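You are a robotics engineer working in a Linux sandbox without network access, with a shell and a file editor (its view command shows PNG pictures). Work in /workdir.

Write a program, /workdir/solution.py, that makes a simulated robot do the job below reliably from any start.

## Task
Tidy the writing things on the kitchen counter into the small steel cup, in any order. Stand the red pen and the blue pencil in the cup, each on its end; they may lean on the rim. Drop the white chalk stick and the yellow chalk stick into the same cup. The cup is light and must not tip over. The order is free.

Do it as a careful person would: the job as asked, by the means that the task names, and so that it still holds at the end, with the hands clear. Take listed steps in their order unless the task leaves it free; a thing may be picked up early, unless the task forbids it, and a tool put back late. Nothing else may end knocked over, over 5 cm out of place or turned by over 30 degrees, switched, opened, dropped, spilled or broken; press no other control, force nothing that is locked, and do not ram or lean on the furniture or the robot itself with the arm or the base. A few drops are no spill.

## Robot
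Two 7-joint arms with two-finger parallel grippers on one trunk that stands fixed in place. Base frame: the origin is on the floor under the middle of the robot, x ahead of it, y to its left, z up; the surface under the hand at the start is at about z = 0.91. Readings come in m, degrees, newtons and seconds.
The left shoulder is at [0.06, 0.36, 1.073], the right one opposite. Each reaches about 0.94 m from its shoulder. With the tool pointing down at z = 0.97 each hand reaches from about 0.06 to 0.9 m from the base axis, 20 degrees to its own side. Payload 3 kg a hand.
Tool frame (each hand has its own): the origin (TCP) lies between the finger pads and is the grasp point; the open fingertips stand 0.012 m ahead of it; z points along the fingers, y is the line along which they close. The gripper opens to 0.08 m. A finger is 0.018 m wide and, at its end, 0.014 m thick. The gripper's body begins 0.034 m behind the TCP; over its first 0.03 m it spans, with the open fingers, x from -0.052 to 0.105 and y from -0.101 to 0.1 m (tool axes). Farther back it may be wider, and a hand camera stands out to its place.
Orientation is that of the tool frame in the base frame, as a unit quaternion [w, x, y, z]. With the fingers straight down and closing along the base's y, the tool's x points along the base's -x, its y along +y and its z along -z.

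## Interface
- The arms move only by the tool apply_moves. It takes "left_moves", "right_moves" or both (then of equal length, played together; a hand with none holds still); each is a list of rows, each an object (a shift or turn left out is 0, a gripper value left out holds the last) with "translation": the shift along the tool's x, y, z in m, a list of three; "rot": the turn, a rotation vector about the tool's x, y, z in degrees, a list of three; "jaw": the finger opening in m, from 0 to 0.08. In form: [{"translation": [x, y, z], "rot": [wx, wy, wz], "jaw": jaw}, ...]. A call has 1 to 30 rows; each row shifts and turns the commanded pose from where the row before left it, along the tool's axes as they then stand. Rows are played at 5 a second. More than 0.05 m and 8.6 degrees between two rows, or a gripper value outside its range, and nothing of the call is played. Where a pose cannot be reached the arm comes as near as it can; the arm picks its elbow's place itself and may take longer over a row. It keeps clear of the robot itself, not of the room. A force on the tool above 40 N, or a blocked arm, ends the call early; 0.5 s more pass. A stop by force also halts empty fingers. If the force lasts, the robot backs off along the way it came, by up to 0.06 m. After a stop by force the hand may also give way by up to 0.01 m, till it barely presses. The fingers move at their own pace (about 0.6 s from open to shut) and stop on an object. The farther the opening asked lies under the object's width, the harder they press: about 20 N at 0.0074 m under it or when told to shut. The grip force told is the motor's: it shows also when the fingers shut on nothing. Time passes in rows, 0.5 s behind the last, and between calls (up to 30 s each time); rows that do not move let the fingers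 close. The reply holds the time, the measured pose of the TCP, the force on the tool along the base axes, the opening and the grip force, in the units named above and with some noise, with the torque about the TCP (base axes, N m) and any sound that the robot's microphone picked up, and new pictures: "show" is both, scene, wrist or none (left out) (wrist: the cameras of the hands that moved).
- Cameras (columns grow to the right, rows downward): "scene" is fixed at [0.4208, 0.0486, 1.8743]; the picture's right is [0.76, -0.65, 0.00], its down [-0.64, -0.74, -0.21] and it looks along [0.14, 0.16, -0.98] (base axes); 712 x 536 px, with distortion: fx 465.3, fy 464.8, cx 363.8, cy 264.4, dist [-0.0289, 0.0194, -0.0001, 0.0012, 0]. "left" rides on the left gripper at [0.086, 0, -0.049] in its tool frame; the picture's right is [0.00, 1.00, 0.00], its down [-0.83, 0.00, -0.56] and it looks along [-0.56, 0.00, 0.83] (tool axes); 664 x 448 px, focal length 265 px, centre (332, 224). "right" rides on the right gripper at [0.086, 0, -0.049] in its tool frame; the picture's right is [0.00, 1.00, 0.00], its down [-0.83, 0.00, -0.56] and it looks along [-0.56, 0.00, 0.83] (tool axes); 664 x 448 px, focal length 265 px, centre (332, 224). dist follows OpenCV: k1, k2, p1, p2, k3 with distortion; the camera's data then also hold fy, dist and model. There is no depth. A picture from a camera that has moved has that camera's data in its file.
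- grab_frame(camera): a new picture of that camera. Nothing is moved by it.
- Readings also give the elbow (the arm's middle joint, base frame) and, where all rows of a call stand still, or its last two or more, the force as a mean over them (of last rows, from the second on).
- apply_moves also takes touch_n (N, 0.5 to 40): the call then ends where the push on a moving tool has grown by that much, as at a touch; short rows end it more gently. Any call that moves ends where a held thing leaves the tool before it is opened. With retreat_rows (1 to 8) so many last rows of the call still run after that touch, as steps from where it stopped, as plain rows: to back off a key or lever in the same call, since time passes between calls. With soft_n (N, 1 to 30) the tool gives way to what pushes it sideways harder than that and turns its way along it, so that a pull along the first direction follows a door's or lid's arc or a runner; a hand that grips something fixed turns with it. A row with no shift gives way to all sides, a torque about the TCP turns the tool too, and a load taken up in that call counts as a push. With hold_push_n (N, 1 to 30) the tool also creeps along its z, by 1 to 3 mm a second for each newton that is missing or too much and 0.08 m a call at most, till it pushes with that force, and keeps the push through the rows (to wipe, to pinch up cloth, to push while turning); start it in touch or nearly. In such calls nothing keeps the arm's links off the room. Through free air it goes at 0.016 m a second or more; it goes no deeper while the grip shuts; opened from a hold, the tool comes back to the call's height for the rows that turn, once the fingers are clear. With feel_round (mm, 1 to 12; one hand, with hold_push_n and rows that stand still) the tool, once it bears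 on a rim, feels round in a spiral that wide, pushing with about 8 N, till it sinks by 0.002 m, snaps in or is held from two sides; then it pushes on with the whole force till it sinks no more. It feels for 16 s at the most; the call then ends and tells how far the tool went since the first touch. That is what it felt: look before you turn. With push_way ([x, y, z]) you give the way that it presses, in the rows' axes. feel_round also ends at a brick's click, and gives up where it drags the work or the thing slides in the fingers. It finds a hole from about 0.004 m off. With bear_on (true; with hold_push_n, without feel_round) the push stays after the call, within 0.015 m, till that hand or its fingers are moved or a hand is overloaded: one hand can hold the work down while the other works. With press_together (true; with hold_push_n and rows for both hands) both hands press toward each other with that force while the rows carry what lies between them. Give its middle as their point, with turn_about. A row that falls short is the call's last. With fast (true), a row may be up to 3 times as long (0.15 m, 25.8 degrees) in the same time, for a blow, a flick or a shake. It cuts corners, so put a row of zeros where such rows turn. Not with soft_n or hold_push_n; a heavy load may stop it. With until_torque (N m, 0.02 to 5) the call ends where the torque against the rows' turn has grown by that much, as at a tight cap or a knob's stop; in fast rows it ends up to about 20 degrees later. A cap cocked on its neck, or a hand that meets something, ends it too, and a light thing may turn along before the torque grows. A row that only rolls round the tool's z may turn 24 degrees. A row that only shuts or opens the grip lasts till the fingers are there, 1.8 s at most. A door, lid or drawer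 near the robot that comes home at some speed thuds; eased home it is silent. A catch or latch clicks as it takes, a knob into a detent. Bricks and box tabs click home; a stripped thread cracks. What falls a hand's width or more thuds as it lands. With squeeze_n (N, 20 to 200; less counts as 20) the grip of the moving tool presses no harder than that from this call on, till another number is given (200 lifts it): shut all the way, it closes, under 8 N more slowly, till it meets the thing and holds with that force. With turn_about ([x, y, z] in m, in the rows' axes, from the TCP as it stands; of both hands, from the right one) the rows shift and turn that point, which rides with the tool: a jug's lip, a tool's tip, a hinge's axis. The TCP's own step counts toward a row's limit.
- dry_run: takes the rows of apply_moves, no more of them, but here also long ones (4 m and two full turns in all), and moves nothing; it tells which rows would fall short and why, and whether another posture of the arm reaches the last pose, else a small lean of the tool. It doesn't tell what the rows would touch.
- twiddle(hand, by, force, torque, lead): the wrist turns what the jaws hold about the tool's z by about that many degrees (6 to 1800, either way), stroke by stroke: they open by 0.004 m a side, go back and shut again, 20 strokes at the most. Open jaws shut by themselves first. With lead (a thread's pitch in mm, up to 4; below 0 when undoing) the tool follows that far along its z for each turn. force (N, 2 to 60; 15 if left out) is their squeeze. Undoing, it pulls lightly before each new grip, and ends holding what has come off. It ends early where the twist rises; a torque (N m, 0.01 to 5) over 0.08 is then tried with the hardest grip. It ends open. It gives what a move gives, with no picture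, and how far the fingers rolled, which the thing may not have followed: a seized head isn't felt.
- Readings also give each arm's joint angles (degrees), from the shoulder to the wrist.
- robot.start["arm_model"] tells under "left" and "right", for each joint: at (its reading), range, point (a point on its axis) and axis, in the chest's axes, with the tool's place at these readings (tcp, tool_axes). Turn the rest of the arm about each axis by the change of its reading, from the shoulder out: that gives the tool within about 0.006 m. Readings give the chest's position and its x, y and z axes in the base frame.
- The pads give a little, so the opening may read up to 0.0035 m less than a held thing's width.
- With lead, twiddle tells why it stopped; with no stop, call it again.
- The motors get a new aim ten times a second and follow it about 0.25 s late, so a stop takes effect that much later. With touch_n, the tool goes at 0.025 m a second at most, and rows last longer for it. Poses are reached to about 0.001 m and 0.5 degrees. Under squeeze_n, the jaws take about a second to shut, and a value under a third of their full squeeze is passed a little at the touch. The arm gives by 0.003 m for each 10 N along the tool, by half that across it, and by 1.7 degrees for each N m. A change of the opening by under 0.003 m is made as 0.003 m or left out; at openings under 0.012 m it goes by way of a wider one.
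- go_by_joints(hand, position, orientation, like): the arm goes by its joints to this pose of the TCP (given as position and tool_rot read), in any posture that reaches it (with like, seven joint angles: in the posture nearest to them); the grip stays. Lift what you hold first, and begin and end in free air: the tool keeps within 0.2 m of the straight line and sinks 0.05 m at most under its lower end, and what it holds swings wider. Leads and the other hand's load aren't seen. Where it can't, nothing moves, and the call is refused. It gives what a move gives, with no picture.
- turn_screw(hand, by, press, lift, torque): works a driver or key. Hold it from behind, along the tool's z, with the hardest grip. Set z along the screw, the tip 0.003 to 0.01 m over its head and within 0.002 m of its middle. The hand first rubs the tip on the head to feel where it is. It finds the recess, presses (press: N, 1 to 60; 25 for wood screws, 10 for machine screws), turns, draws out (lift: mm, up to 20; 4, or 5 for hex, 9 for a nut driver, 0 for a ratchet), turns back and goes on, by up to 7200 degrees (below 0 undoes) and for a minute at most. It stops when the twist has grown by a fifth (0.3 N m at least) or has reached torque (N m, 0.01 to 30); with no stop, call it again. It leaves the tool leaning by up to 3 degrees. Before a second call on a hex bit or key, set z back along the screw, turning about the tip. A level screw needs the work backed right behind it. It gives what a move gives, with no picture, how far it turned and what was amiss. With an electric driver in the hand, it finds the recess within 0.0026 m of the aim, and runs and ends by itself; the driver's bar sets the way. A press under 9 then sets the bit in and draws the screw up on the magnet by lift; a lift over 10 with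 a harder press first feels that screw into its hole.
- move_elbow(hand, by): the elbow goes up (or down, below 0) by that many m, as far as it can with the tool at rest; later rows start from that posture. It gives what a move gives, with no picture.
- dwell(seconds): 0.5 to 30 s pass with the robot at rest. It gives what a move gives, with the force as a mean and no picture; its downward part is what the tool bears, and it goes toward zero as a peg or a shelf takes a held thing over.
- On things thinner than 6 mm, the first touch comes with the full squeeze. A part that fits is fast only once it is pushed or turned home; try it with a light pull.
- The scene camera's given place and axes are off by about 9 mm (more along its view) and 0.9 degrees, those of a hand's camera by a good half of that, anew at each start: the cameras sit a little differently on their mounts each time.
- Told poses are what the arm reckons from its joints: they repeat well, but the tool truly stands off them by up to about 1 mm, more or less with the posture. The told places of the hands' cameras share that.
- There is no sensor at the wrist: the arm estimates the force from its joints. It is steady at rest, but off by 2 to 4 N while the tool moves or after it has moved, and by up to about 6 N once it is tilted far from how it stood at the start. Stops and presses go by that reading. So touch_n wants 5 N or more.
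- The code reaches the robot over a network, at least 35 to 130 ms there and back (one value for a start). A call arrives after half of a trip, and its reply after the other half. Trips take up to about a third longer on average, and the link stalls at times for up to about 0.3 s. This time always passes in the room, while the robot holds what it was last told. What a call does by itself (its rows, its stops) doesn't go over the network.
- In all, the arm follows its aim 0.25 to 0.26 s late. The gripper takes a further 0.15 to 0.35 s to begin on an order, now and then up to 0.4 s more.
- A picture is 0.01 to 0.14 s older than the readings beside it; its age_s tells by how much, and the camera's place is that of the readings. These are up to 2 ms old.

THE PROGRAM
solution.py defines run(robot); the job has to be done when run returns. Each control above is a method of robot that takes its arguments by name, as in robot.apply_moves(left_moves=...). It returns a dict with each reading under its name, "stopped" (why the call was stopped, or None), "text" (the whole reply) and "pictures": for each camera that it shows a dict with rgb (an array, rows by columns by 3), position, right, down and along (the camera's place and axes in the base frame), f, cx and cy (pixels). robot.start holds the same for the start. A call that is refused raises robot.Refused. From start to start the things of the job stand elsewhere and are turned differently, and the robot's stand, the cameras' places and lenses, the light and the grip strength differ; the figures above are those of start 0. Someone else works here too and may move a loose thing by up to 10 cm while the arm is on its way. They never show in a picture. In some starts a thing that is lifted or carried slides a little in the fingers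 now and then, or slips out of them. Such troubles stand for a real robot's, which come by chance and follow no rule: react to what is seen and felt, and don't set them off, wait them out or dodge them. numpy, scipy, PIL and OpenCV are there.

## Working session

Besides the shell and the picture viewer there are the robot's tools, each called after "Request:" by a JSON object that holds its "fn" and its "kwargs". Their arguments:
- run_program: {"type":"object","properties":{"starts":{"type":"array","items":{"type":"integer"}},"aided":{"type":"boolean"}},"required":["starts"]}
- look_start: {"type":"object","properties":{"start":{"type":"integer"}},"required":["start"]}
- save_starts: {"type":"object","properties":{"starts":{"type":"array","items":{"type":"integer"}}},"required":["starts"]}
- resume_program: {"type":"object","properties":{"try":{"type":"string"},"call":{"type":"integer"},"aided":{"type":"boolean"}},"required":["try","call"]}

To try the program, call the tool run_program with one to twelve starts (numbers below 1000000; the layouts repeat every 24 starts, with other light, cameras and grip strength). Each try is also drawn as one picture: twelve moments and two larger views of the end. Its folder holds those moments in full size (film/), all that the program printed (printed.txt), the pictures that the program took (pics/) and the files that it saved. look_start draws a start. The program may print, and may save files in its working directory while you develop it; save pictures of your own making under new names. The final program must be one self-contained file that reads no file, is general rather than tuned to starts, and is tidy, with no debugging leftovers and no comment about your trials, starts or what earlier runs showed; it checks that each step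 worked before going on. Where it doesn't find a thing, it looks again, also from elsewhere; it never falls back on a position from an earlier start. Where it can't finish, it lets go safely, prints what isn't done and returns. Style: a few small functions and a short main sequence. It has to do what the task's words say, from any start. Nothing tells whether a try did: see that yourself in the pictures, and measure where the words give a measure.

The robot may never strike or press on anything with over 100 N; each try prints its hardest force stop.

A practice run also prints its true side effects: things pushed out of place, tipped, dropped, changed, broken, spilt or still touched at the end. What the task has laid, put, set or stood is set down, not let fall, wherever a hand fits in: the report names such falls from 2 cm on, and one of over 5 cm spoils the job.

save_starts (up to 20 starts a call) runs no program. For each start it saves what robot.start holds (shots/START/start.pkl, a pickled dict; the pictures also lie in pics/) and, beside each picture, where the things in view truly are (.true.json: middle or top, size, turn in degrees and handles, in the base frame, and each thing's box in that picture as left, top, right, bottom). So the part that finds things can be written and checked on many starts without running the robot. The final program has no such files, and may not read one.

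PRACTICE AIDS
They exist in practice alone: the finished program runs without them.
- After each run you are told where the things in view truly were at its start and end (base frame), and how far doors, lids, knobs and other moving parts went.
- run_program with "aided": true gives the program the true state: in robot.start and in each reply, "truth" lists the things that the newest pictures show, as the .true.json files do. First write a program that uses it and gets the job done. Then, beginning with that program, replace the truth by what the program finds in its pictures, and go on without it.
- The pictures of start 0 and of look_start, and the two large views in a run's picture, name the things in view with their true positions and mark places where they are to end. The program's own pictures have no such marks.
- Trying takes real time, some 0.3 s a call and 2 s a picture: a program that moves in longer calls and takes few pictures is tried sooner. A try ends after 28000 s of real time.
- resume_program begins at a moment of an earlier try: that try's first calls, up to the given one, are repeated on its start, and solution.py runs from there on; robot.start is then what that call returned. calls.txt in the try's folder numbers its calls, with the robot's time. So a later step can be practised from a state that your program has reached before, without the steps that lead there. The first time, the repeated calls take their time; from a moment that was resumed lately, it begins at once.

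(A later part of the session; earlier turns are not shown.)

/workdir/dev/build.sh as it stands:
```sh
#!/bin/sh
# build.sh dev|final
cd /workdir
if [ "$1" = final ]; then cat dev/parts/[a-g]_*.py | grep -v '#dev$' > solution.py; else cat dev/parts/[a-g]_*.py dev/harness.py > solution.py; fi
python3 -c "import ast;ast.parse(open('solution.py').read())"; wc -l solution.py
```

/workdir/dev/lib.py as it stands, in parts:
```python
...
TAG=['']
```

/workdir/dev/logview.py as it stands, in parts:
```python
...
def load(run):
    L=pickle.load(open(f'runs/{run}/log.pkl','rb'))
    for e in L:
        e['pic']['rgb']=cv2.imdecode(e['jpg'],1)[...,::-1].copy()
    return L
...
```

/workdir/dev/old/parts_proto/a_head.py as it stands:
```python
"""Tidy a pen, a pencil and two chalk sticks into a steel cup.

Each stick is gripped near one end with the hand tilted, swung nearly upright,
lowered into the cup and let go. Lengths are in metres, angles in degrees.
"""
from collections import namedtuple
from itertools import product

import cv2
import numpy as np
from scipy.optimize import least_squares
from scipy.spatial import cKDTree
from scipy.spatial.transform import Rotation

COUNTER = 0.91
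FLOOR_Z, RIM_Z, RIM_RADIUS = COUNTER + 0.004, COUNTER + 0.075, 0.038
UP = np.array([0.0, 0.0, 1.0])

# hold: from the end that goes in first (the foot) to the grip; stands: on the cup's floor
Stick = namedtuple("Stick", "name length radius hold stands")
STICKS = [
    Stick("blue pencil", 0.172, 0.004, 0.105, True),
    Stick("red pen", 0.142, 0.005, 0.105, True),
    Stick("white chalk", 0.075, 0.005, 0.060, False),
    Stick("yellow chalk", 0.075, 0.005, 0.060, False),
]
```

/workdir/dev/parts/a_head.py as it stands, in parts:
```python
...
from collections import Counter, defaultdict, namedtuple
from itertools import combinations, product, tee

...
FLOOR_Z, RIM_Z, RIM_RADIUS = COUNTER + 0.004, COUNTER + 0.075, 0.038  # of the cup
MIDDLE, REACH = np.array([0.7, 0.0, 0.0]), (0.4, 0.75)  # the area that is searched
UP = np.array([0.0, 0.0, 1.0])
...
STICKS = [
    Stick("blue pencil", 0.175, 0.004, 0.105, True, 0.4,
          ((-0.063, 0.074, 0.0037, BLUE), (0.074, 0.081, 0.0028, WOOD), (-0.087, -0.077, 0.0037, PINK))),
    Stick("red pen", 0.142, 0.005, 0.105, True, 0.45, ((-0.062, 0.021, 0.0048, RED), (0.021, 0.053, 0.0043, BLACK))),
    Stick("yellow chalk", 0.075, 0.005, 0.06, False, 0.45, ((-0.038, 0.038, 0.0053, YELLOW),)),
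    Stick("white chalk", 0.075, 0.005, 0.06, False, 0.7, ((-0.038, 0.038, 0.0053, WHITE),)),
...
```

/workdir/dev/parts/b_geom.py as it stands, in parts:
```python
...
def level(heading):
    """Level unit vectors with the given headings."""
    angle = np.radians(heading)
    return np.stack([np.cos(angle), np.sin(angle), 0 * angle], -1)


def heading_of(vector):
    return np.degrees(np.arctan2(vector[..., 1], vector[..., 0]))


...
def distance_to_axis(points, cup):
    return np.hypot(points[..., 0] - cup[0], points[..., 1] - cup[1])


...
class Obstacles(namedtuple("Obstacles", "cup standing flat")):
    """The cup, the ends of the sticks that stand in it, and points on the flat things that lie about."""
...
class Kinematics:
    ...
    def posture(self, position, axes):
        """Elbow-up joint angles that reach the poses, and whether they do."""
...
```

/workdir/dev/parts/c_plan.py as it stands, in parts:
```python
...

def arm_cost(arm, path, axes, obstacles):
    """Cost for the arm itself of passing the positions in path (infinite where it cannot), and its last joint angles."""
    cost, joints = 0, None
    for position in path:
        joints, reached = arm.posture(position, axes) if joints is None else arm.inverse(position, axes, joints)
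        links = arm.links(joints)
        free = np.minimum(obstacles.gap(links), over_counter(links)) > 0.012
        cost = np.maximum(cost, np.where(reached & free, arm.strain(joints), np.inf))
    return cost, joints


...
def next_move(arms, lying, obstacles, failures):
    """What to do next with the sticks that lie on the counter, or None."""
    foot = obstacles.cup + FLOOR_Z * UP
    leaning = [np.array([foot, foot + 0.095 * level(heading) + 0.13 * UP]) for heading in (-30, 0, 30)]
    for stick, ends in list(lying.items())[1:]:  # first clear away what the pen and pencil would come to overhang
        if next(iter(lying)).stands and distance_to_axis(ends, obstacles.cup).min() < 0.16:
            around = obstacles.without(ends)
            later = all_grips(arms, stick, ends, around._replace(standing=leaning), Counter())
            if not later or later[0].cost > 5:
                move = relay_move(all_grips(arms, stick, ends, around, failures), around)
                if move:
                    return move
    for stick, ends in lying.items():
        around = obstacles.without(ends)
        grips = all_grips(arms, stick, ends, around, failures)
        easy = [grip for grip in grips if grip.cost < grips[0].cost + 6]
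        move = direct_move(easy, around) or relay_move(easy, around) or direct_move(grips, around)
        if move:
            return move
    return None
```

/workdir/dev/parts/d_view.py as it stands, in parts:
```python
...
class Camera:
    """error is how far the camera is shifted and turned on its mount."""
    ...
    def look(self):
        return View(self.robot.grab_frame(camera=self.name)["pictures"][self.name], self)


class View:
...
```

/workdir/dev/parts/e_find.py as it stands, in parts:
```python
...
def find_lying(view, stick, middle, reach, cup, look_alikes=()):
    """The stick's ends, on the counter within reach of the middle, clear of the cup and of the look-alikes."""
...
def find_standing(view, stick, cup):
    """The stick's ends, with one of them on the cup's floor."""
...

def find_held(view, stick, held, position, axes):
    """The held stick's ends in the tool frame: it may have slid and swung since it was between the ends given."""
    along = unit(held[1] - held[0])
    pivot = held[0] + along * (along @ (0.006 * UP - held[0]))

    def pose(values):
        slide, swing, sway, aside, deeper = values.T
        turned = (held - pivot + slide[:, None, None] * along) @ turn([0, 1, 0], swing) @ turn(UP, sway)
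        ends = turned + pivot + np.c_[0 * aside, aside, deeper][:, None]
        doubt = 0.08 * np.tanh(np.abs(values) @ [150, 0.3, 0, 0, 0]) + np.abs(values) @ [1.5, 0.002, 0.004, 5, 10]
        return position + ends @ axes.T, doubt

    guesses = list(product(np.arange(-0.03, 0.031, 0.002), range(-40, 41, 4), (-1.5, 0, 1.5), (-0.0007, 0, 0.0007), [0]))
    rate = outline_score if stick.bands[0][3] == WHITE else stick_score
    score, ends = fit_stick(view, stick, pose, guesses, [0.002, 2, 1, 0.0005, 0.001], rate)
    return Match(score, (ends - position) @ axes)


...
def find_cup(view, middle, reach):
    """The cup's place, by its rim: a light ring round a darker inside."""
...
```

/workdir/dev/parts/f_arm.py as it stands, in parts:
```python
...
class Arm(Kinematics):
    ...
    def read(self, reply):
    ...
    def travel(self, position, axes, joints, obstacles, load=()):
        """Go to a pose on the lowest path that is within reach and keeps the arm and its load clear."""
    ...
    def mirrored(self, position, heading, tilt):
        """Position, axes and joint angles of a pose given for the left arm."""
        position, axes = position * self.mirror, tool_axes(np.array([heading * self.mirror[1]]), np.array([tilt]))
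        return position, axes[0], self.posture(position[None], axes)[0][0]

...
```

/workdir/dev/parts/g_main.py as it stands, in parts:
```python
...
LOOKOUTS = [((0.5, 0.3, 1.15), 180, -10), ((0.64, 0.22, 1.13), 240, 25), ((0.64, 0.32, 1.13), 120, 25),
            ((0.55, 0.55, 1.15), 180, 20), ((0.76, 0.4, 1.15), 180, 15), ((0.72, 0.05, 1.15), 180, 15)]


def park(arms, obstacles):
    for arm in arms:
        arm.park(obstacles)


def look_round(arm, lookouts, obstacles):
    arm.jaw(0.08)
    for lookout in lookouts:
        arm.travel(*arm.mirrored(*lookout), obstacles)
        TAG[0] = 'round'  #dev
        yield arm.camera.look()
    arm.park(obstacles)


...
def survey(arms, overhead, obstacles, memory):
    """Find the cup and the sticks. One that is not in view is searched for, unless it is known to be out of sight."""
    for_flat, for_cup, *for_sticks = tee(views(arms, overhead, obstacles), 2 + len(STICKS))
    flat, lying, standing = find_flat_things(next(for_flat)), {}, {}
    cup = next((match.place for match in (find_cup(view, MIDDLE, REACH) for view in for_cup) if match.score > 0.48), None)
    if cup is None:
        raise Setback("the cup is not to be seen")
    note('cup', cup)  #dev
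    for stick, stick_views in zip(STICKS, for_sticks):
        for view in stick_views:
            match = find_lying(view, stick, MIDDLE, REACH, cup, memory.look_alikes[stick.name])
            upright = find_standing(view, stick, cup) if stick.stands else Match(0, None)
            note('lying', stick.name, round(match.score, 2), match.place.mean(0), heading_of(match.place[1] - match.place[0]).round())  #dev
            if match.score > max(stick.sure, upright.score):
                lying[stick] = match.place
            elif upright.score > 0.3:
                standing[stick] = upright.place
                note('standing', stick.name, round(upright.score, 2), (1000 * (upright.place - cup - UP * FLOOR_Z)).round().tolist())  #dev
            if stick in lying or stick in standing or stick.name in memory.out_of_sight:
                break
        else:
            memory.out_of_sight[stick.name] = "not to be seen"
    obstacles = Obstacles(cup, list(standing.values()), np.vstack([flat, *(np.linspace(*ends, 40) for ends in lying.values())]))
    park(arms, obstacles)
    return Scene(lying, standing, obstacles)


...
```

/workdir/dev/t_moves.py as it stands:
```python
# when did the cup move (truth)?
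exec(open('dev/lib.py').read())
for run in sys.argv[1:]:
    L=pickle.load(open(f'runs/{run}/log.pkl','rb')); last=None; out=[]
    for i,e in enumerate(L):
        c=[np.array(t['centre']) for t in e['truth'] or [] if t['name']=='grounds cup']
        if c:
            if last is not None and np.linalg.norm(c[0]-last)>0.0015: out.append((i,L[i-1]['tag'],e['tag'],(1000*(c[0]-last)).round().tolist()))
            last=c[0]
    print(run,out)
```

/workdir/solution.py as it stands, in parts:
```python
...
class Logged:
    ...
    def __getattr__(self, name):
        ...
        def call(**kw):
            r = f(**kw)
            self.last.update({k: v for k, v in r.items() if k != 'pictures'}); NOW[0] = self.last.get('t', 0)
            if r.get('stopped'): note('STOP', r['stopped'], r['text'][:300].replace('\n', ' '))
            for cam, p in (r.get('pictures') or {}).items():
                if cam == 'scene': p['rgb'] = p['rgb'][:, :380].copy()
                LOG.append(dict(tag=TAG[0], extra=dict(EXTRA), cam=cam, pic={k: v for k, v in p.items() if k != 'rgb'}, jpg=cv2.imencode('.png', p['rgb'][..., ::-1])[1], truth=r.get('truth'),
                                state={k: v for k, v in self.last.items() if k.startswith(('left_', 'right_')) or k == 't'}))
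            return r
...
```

Request:
{"fn": "run_program", "kwargs": {"starts": [17,8,5], "aided": true}}

```text
start 17: the program ran to its end; ended at 350 s after 138 calls; force stops 0; side effects: none; picture: runs/011_start17/film.png
truly, at the start (base frame, m): pen middle [0.635, 0.066, 0.915], turned -5.0 degrees; grinder cup top [0.542, 0.198, 0.914], turned -88.0 degrees; pencil middle [0.452, -0.213, 0.914], turned 119.0 degrees; chalk stick middle [0.627, 0.244, 0.915], turned 10.0 degrees; grounds cup middle [0.542, 0.198, 0.948], turned -88.0 degrees; chalk stick middle [0.458, -0.081, 0.915], turned -35.0 degrees; teaspoon middle [0.597, -0.3, 0.914], turned -90.0 degrees
truly, at the end (base frame, m): pen middle [0.554, 0.212, 0.971], turned 11.0 degrees; grinder cup top [0.542, 0.198, 0.914], turned -89.0 degrees; pencil middle [0.566, 0.207, 0.979], turned -162.0 degrees; chalk stick middle [0.544, 0.186, 0.949], turned 162.0 degrees; grounds cup middle [0.542, 0.198, 0.948], turned -89.0 degrees; chalk stick middle [0.556, 0.191, 0.95], turned -13.0 degrees
The pen, the pencil and both chalk sticks are in the cup.

start 8: the program ran to its end; ended at 76 s after 31 calls; force stops 0; side effects: none; picture: runs/011_start8/film.png
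truly, at the start (base frame, m): pen middle [0.624, 0.216, 0.915], turned 24.0 degrees; grinder cup top [0.82, 0.051, 0.914], turned -81.0 degrees; pencil middle [0.793, -0.212, 0.914], turned 42.0 degrees; chalk stick middle [0.63, -0.063, 0.915], turned 18.0 degrees; grounds cup middle [0.82, 0.051, 0.948], turned -81.0 degrees; chalk stick middle [0.626, -0.169, 0.915], turned 33.0 degrees; teaspoon middle [0.623, -0.3, 0.914], turned -90.0 degrees
truly, at the end (base frame, m): pen middle [0.624, 0.216, 0.915], turned 24.0 degrees; grinder cup top [0.82, 0.051, 0.914], turned -81.0 degrees; pencil middle [0.793, -0.212, 0.914], turned 42.0 degrees; chalk stick middle [0.63, -0.063, 0.915], turned 18.0 degrees; grounds cup middle [0.82, 0.051, 0.948], turned -81.0 degrees; chalk stick middle [0.626, -0.169, 0.915], turned 33.0 degrees
truly, parts that move: kitchen towel drawer slides from 0 (shut) to 413 (open) mm: -0 at the start, -0 to -0 on the way, -0 at the end; silverware drawer slides from 0 (shut) to 413 (open) mm: 0 at the start, 0 to 0 on the way, 0 at the end
Not done: the left arm has no clear way.

start 5: the program ran to its end; ended at 557 s after 190 calls; force stops 0; side effects: none; picture: runs/011_start5/film.png
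truly, at the start (base frame, m): pen middle [0.785, -0.035, 0.915], turned -3.0 degrees; grinder cup top [0.698, 0.132, 0.914], turned -24.0 degrees; pencil middle [0.556, -0.456, 0.914], turned -113.0 degrees; chalk stick middle [0.495, -0.176, 0.915], turned 104.0 degrees; grounds cup middle [0.698, 0.132, 0.948], turned -24.0 degrees; chalk stick middle [0.62, -0.064, 0.915], turned 106.0 degrees
truly, at the end (base frame, m): pen middle [0.694, 0.149, 0.969], turned 169.0 degrees; grinder cup top [0.679, 0.144, 0.914], turned -42.0 degrees; pencil middle [0.703, 0.137, 0.979], turned 169.0 degrees; chalk stick middle [0.683, 0.129, 0.948], turned -77.0 degrees; grounds cup middle [0.679, 0.144, 0.948], turned -42.0 degrees; chalk stick middle [0.665, 0.159, 0.948], turned -112.0 degrees
truly, parts that move: kitchen towel drawer slides from 0 (shut) to 413 (open) mm: -0 at the start, -0 to -0 on the way, -0 at the end; silverware drawer slides from 0 (shut) to 413 (open) mm: 0 at the start, 0 to 0 on the way, 0 at the end
Looking again: the blue pencil is not there.
Looking again: the blue pencil is not there.
Looking again: the blue pencil is not there.
Looking again: the red pen is not there.
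Looking again: the blue pencil is not there.
Looking again: the blue pencil is not there.
Not done: the red pen is still on the counter.
```

```bash
cd /workdir; tail -12 runs/011_start8/notes.txt | cut -c1-190; grep 'error' runs/011_start[58]/notes.txt | cut -c18-170| grep -v -E 'xx' | awk 'NR%6>3 || NR%6==0';  grep -E 'MOVE|SETBACK|cup \[|standing|lying (blue|red)|held' runs/011_start5/notes.txt | cut -c1-150 | head -60; python3 dev/t_moves.py 011_start5
```

```text
[9 t=61] lying yellow chalk 0.04 [ 0.8397 -0.1467  0.915 ] 131.0
[9 t=61] travel [0 0 0 0 0 0 0 0 0 0 0 0 0] gap 193 to [-0. 13.  7. 94. 21. 84. 63.]
[9 t=66] follow left err [0.5 0.2 0.6] 0.4 w 0.08 ([-0.9, 0.5, 0.3], 0.1) [-37.  18.  50.  94.  10.  82.  70.]
[10 t=66] lying yellow chalk 0.12 [0.3692 0.1389 0.915 ] 92.0
[10 t=66] travel [0 0 0 0 0 0 0 0 0 0 0 0 0 0 0 0 0 0 0] gap 195 to [ 16.  14.  -6.  90. -18.  92. -48.]
[10 t=72] follow left err [-0.7 -0.1 -0.7] 0.5 w 0.08 ([-1.1, -3.7, 0.3], 0.1) [-37.  24.  59.  89. -35.  99. -36.]
[11 t=72] lying yellow chalk 0.07 [0.3703 0.3134 0.915 ] -92.0
[11 t=72] travel [0 0 0 0 0 0 0 0 0 0 0 0] gap 196 to [-17.   6.  -2.  97.  -6.  96. -18.]
[11 t=76] follow left err [0.  0.3 1.1] 0.2 w 0.08 ([-1.1, -2.8, 0.0], 0.0) [-61.   9.  45.  96. -11.  97. -14.]
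[12 t=76] lying yellow chalk 0.05 [0.4301 0.4326 0.915 ] 90.0
[12 t=76] travel [0 0 0 0 0 0 0 0 0 0 0 0 0] gap -1000 to [ -3.  53.  -1.  40.  -0. 120.  -3.]
[12 t=76] cpu 12.842416993
otes.txt:[7 t=51] error scene [-11.7   4.4 -17.2] [-0.01 -0.08 -0.97] [196, 209, 0, 189, 2, 0, 226, 234, 247, 198, 206, 218]
otes.txt:[7 t=51] error left [-1.9 -1.   3.9] [-0.57  0.07 -0.21] 
otes.txt:[7 t=51] error right [2.7 3.5 1.9] [-0.04  0.19  0.37] 
otes.txt:[7 t=49] error scene [-11.3  -0.9  -9.8] [-0.58  0.25 -0.71] [246, 238, 153, 208, 147, 121, 218, 226, 81, 203, 76, 62]
otes.txt:[7 t=49] error left [ 1.8  4.9 -2.8] [-0.57  0.35  0.56] 
otes.txt:[7 t=49] error right [-2.1  2.5 -1.1] [ 0.29  0.34 -0.02] 
[9 t=60] cup [0.698 0.134 0.   ]
[9 t=60] lying blue pencil 0.86 [ 0.5547 -0.4552  0.914 ] -114.0
[9 t=60] lying red pen 0.89 [ 0.7868 -0.0341  0.915 ] -3.0
[9 t=70] MOVE blue pencil right (32, 0, 0.105) 0.0 
[12 t=94] held 0.59 [[0.0, 0.0, 0.0], [0.0, 1.0, 0.0]] cup 0.72 [ 1.7 -1.3  0. ] centre [0.712  0.1435 1.0915]
[15 t=120] cup [0.6977 0.1336 0.    ]
[15 t=120] lying blue pencil 0.05 [ 0.7078 -0.3803  0.914 ] -179.0
[15 t=120] lying blue pencil 0.56 [0.9196 0.0718 0.914 ] 166.0
[15 t=120] lying red pen 0.89 [ 0.7868 -0.0341  0.915 ] -3.0
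[15 t=131] MOVE blue pencil left (25, 0, np.float64(0.16299999999999998)) 2.3 RELAY
[16 t=144] SETBACK the blue pencil is not there [0.8196 0.0982 1.0254]
[18 t=159] cup [0.7002 0.1401 0.    ]
[18 t=159] lying blue pencil 0.07 [ 0.6583 -0.0475  0.914 ] -169.0
[18 t=159] lying blue pencil 0.56 [0.8952 0.0689 0.914 ] 160.0
[18 t=159] lying red pen 0.89 [ 0.7868 -0.0341  0.915 ] -3.0
[18 t=169] MOVE blue pencil left (25, 0, 0.105) 0.4 
[19 t=182] SETBACK the blue pencil is not there [0.8506 0.0829 1.0239]
[21 t=198] cup [0.7007 0.1392 0.    ]
[21 t=198] lying blue pencil 0.05 [ 0.7054 -0.3793  0.914 ] 180.0
[21 t=198] lying blue pencil 0.25 [0.9557 0.0507 0.914 ] -10.0
[22 t=204] lying blue pencil 0.42 [0.8299 0.1224 0.914 ] 175.0
[22 t=204] standing blue pencil 0.6 [[87.0, -1.0, 131.0], [-32.0, -1.0, 3.0]]
[22 t=204] lying red pen 0.9 [ 0.7869 -0.0342  0.915 ] -3.0
[22 t=215] MOVE red pen left (32, 0, 0.105) 0.0 
[25 t=242] held 0.65 [[-1.0, 0.0, -1.0], [-1.0, -1.0, -1.0]] cup 0.56 [ 1.9 -0.2  0. ] centre [0.6988 0.1556 1.0772]
[28 t=267] cup [0.7003 0.1406 0.    ]
[28 t=267] lying blue pencil 0.05 [ 0.705  -0.3802  0.914 ] 179.0
[28 t=267] lying blue pencil 0.39 [0.8782 0.0665 0.914 ] 164.0
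[29 t=273] lying blue pencil 0.37 [0.8448 0.1173 0.914 ] 176.0
[29 t=273] standing blue pencil 0.49 [[88.0, -6.0, 131.0], [-32.0, -3.0, 3.0]]
[29 t=273] lying red pen 0.21 [ 0.6293 -0.643   0.915 ] -90.0
[29 t=273] lying red pen 0.48 [0.8933 0.0746 0.915 ] 154.0
[29 t=285] MOVE yellow chalk left (39, 0, 0.06) 0.4 
[32 t=313] held 0.69 [[0.0, 1.0, -1.0], [0.0, 1.0, -1.0]] cup 0.53 [ 2.3 -2.   0. ] centre [0.6903 0.171  1.047 ]
[35 t=335] cup [0.7007 0.14   0.    ]
[35 t=335] lying blue pencil 0.05 [ 0.7084 -0.3802  0.914 ] -179.0
[35 t=335] lying blue pencil 0.41 [0.8939 0.0598 0.914 ] 164.0
[35 t=335] lying red pen 0.21 [ 0.8086 -0.7006  0.915 ] -1.0
[35 t=335] lying red pen 0.41 [0.8901 0.07   0.915 ] -26.0
[35 t=335] standing red pen 0.35 [[65.0, -2.0, 108.0], [-29.0, 13.0, 3.0]]
[35 t=346] MOVE blue pencil left (32, 40, 0.105) 5.6 
[36 t=358] SETBACK the blue pencil is not there [0.8515 0.0749 1.0253]
[38 t=372] cup [0.6793 0.144  0.    ]
[38 t=372] lying blue pencil 0.05 [ 0.7049 -0.3802  0.914 ] 179.0
[38 t=372] lying blue pencil 0.47 [0.8904 0.0413 0.914 ] 154.0
[38 t=372] lying red pen 0.21 [ 0.812  -0.7005  0.915 ] -1.0
[38 t=372] lying red pen 0.45 [0.8868 0.0494 0.915 ] -30.0
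[38 t=383] MOVE red pen left (25, 0, 0.105) 0.6 RELAY
[39 t=395] SETBACK the red pen is not there [0.8299 0.0735 1.0267]
[41 t=410] cup [0.6793 0.1457 0.    ]
[41 t=410] lying blue pencil 0.05 [ 0.7049 -0.3792  0.914 ] 179.0
[41 t=410] lying blue pencil 0.51 [0.8941 0.0465 0.914 ] 156.0
[41 t=410] lying red pen 0.21 [ 0.8095 -0.7005  0.915 ] -1.0
[41 t=410] lying red pen 0.44 [0.8794 0.0645 0.915 ] 151.0
[41 t=410] standing red pen 0.43 [[63.0, -11.0, 108.0], [-29.0, 14.0, 3.0]]
[41 t=421] MOVE blue pencil right (45, 40, 0.105) 6.8 
[42 t=431] SETBACK the blue pencil is not there [0.8489 0.0405 1.0263]
[44 t=447] cup [0.6794 0.1458 0.    ]
[44 t=447] lying blue pencil 0.05 [ 0.6985 -0.3789  0.914 ] 180.0
[44 t=447] lying blue pencil 0.41 [0.7924 0.0862 0.914 ] -26.0
011_start5 [(15, 'round', 'blue pencil:hover', [20.0, -2.0, 10.0]), (16, 'blue pencil:hover', 'survey', [-18.0, 8.0, -10.0]), (35, 'round', 'blue pencil:hover', [-22.0, 4.0, 0.0]), (38, 'round', 'red pen:hover', [0.0, 2.0, 0.0])]
```

```bash
cd /workdir; python3 - <<'E'
p='dev/parts/e_find.py'; s=open(p).read()
s=s.replace('''def find_held(view''','''def locate(view, stick, cup, look_alikes):
    """The stick's ends if it is seen lying, and its ends if it is seen standing in the cup."""
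    score, ends = find_lying(view, stick, MIDDLE, REACH, cup, look_alikes)
    note('lying', stick.name, round(score, 2), ends.mean(0), heading_of(ends[1] - ends[0]).round())  #dev
    # A stick that leans out of the cup can pass for one that lies behind it.
    sight = np.linspace(*ends, 12) - view.position
    behind = distance_to_axis(view.position + sight * (RIM_Z - view.position[2]) / sight[:, 2:], cup).min() < 0.07
    if score > (0.72 if stick.stands and behind else stick.sure):
        return ends, None
    score, ends = find_standing(view, stick, cup) if stick.stands else (0, None)
    if stick.stands: note('standing', stick.name, round(score, 2), (1000 * (ends - cup - UP * FLOOR_Z)).round().tolist())  #dev
    return None, ends if score > 0.3 else None


def find_held(view''')
open(p,'w').write(s)

p='dev/parts/g_main.py'; s=open(p).read()
old=s[s.index("    for stick, stick_views in zip(STICKS, for_sticks):"):s.index("    park(arms, obstacles)\n    return Scene")]
new='''    for stick, stick_views in zip(STICKS, for_sticks):
        for view in stick_views:
            on_counter, in_cup = locate(view, stick, cup, memory.look_alikes[stick.name])
            if on_counter is not None:
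                lying[stick] = on_counter
            if in_cup is not None:
                standing[stick] = in_cup
            if stick in lying or stick in standing or stick.name in memory.out_of_sight:
                break
        else:
            memory.out_of_sight[stick.name] = "not to be seen"
    unseen = any(stick.stands and stick not in lying and stick not in standing for stick in STICKS)
    obstacles = Obstacles(cup, [*standing.values(), *(leaning_in(cup) if unseen else [])],
                          np.vstack([flat, *(np.linspace(*ends, 40) for ends in lying.values())]))
'''
s=s.replace(old,new)
s=s.replace("((0.76, 0.4, 1.15), 180, 15), ((0.72, 0.05, 1.15), 180, 15)]","((0.7, 0.4, 1.15), 180, 10), ((0.66, 0.05, 1.15), 180, 5)]")
s=s.replace('''        arm.travel(*arm.mirrored(*lookout), obstacles)
        TAG[0] = 'round'  #dev
        yield arm.camera.look()
''','''        with suppress(Setback):
            arm.travel(*arm.mirrored(*lookout), obstacles)
            TAG[0] = 'round'  #dev
            yield arm.camera.look()
''')
open(p,'w').write(s)
p='dev/parts/a_head.py'; s=open(p).read()
s=s.replace("from itertools import","from contextlib import suppress\nfrom itertools import"); open(p,'w').write(s)
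p='dev/parts/c_plan.py'; s=open(p).read()
s=s.replace('''    foot = obstacles.cup + FLOOR_Z * UP
    leaning = [np.array([foot, foot + 0.095 * level(heading) + 0.13 * UP]) for heading in (-30, 0, 30)]
''','').replace("standing=leaning)","standing=leaning_in(obstacles.cup))")
s=s.replace('''def arm_cost(''','''def leaning_in(cup):
    """The ends of sticks that fill the room which the pen and the pencil usually take in the cup."""
    return [cup + FLOOR_Z * UP + np.outer([0, 1], 0.095 * level(heading) + 0.13 * UP) for heading in (-30, 0, 30)]


def arm_cost(''')
open(p,'w').write(s)
E
cat > /tmp/t.py <<'E'
exec(open('dev/lib.py').read())
d=pickle.load(open('shots/0/start.pkl','rb'))
class R: start=d
for side in('left','right'):
    a=Arm(R,side)
    for lo in LOOKOUTS: p,ax,j=a.mirrored(*lo); print(side,j.round(),a.posture(p[None],ax[None])[1])
    break
L=load('011_start5'); x=L[-1]['extra']
def note(*a): out.append(f'{a[0][:2]} {a[2]}')
for i,e in enumerate(L):
    if e['tag']=='round' and i>13 and e['cam']=='left':
        cam=Camera(None,'left'); cam.error=x['errors'].get('left',np.r_[np.array([-1.9,-1,3.9])/1000,np.radians([-.57,.07,-.21])]); v=View(e['pic'],cam); out=[]
        c=find_cup(v,MIDDLE,REACH); t=[t for t in e['truth'] if t['name']=='grounds cup']
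        r=[[q is not None for q in locate(v,st,c.place,[])] for st in STICKS[:2]]
        print(i,round(c.score,2),(1000*(c.place-t[0]['centre']))[:2] if t else None,r,out)
E
python3 /tmp/t.py
```

```text
left [  9. -26.  -0. 137.  -2.  60.   9.] [ True]
left [-0. 13.  7. 94. 21. 84. 63.] [ True]
left [ 16.  14.  -6.  90. -18.  92. -48.] [ True]
left [-17.   6.  -2.  97.  -6.  96. -18.] [ True]
left [-3. 23. -0. 74. -1. 93. -3.] [ True]
left [26. 26.  1. 70.  2. 89. 27.] [ True]
14 0.61 [-0.3  1.6] [[False, True], [True, False]] ['ly 0.56', 'st 0.35', 'ly 0.79']
17 0.67 [0.2 2.1] [[False, True], [True, False]] ['ly 0.57', 'st 0.33', 'ly 0.78']
20 0.68 [0.7 1.2] [[False, False], [True, False]] ['ly 0.51', 'st 0.24', 'ly 0.79']
21 0.8 [0.8 0.7] [[False, True], [True, False]] ['ly 0.37', 'st 0.6', 'ly 0.89']
27 0.6 [-0.7  2.6] [[False, False], [False, True]] ['ly 0.47', 'st 0.24', 'ly 0.48', 'st 0.38']
28 0.78 [0.3 1.2] [[False, True], [False, True]] ['ly 0.39', 'st 0.49', 'ly 0.34', 'st 0.68']
34 0.61 [-0.3  2. ] [[False, False], [False, True]] ['ly 0.43', 'st 0.28', 'ly 0.41', 'st 0.35']
37 0.65 [0.3 2. ] [[False, False], [False, True]] ['ly 0.47', 'st 0.29', 'ly 0.45', 'st 0.39']
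40 0.6 [0.3 1.7] [[False, True], [False, True]] ['ly 0.47', 'st 0.38', 'ly 0.47', 'st 0.43']
43 0.61 [0.4 1.8] [[False, True], [False, True]] ['ly 0.52', 'st 0.38', 'ly 0.45', 'st 0.45']
46 0.61 [0.6 1.5] [[False, True], [False, True]] ['ly 0.51', 'st 0.37', 'ly 0.47', 'st 0.44']
52 0.57 [0.8 1.7] [[False, True], [False, True]] ['ly 0.46', 'st 0.37', 'ly 0.48', 'st 0.44']
```

```bash
cd /workdir; dev/build.sh dev; python3 - <<'E'
s=open('solution.py').read()
s=s.replace("            for cam, p in (r.get('pictures') or {}).items():\n","            for cam, p in (r.get('pictures') or {}).items():\n                if cam == 'scene': p['rgb'] = p['rgb'][:, :380].copy()\n")
open('solution.py','w').write(s)
E
grep -c ':380' solution.py
```

```text
986 solution.py
1
```

Request:
{"fn": "run_program", "kwargs": {"starts": [8,5,2,16], "aided": true}}

```text
start 8: the program ran to its end; ended at 339 s after 139 calls; force stops 0; side effects: none; picture: runs/012_start8/film.png
truly, at the start (base frame, m): pen middle [0.624, 0.216, 0.915], turned 24.0 degrees; grinder cup top [0.82, 0.051, 0.914], turned -81.0 degrees; pencil middle [0.793, -0.212, 0.914], turned 42.0 degrees; chalk stick middle [0.63, -0.063, 0.915], turned 18.0 degrees; grounds cup middle [0.82, 0.051, 0.948], turned -81.0 degrees; chalk stick middle [0.626, -0.169, 0.915], turned 33.0 degrees; teaspoon middle [0.623, -0.3, 0.914], turned -90.0 degrees
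truly, at the end (base frame, m): pen middle [0.837, 0.05, 0.971], turned 32.0 degrees; grinder cup top [0.82, 0.051, 0.914], turned -81.0 degrees; pencil middle [0.842, 0.063, 0.979], turned -152.0 degrees; chalk stick middle [0.815, 0.06, 0.95], turned -59.0 degrees; grounds cup middle [0.82, 0.051, 0.948], turned -81.0 degrees; chalk stick middle [0.824, 0.068, 0.949], turned 101.0 degrees
truly, parts that move: kitchen towel drawer slides from 0 (shut) to 413 (open) mm: -0 at the start, -0 to -0 on the way, -0 at the end; silverware drawer slides from 0 (shut) to 413 (open) mm: 0 at the start, 0 to 0 on the way, 0 at the end
The pen, the pencil and both chalk sticks are in the cup.

start 5: the program ran to its end; ended at 370 s after 138 calls; force stops 0; side effects: none; picture: runs/012_start5/film.png
truly, at the start (base frame, m): pen middle [0.785, -0.035, 0.915], turned -3.0 degrees; grinder cup top [0.698, 0.132, 0.914], turned -24.0 degrees; pencil middle [0.556, -0.456, 0.914], turned -113.0 degrees; chalk stick middle [0.495, -0.176, 0.915], turned 104.0 degrees; grounds cup middle [0.698, 0.132, 0.948], turned -24.0 degrees; chalk stick middle [0.62, -0.064, 0.915], turned 106.0 degrees
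truly, at the end (base frame, m): pen middle [0.716, 0.125, 0.97], turned -162.0 degrees; grinder cup top [0.699, 0.132, 0.914], turned -24.0 degrees; pencil middle [0.725, 0.138, 0.979], turned -160.0 degrees; chalk stick middle [0.685, 0.128, 0.945], turned -132.0 degrees; grounds cup middle [0.699, 0.132, 0.948], turned -24.0 degrees; chalk stick middle [0.698, 0.138, 0.951], turned -138.0 degrees
truly, parts that move: kitchen towel drawer slides from 0 (shut) to 413 (open) mm: -0 at the start, -0 to -0 on the way, -0 at the end; silverware drawer slides from 0 (shut) to 413 (open) mm: 0 at the start, 0 to 0 on the way, 0 at the end
Looking again: the blue pencil is not where it was.
The pen, the pencil and both chalk sticks are in the cup.

start 2: the program ran to its end; ended at 306 s after 125 calls; force stops 0; side effects: none; picture: runs/012_start2/film.png
truly, at the start (base frame, m): pen middle [0.817, 0.393, 0.915], turned -45.0 degrees; grinder cup top [0.621, 0.233, 0.914], turned 144.0 degrees; pencil middle [0.525, -0.031, 0.914], turned 53.0 degrees; chalk stick middle [0.614, 0.5, 0.915], turned -110.0 degrees; grounds cup middle [0.621, 0.233, 0.948], turned 144.0 degrees; chalk stick middle [0.803, 0.13, 0.915], turned -167.0 degrees; teaspoon middle [0.7, -0.054, 0.914], turned -90.0 degrees
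truly, at the end (base frame, m): pen middle [0.641, 0.232, 0.97], turned -138.0 degrees; grinder cup top [0.621, 0.233, 0.914], turned 144.0 degrees; pencil middle [0.642, 0.249, 0.98], turned 34.0 degrees; chalk stick middle [0.608, 0.232, 0.95], turned -121.0 degrees; grounds cup middle [0.621, 0.233, 0.948], turned 144.0 degrees; chalk stick middle [0.61, 0.216, 0.952], turned -125.0 degrees
truly, parts that move: kitchen towel drawer slides from 0 (shut) to 413 (open) mm: -0 at the start, -0 to -0 on the way, -0 at the end; silverware drawer slides from 0 (shut) to 413 (open) mm: 0 at the start, 0 to 0 on the way, 0 at the end
Looking again: the white chalk is not where it was.
The pen, the pencil and both chalk sticks are in the cup.

start 16: the program ran to its end; ended at 278 s after 115 calls; force stops 0; side effects: none; picture: runs/012_start16/film.png
truly, at the start (base frame, m): pen middle [0.511, 0.196, 0.915], turned -82.0 degrees; grinder cup top [0.756, -0.356, 0.914], turned -73.0 degrees; pencil middle [0.532, -0.531, 0.914], turned -57.0 degrees; chalk stick middle [0.819, -0.123, 0.915], turned 15.0 degrees; grounds cup middle [0.756, -0.356, 0.948], turned -73.0 degrees; chalk stick middle [0.634, -0.214, 0.915], turned -22.0 degrees; teaspoon middle [0.7, -0.449, 0.914], turned -90.0 degrees
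truly, at the end (base frame, m): pen middle [0.773, -0.375, 0.973], turned 4.0 degrees; grinder cup top [0.756, -0.356, 0.914], turned -73.0 degrees; pencil middle [0.782, -0.355, 0.98], turned 0.0 degrees; chalk stick middle [0.77, -0.343, 0.951], turned -138.0 degrees; grounds cup middle [0.756, -0.356, 0.948], turned -73.0 degrees; chalk stick middle [0.769, -0.37, 0.95], turned -28.0 degrees
truly, parts that move: kitchen towel drawer slides from 0 (shut) to 413 (open) mm: -0 at the start, -0 to -0 on the way, -0 at the end; silverware drawer slides from 0 (shut) to 413 (open) mm: 0 at the start, 0 to 0 on the way, 0 at the end
Looking again: the blue pencil is not where it was.
The pen, the pencil and both chalk sticks are in the cup.
```

```bash
cd /workdir; dev/build.sh dev; rm -rf runs/00[3-7]_*/pics; df -h /workdir | tail -1
```

```text
986 solution.py
/dev/vda        252G  3.4G   78G   5% /
```

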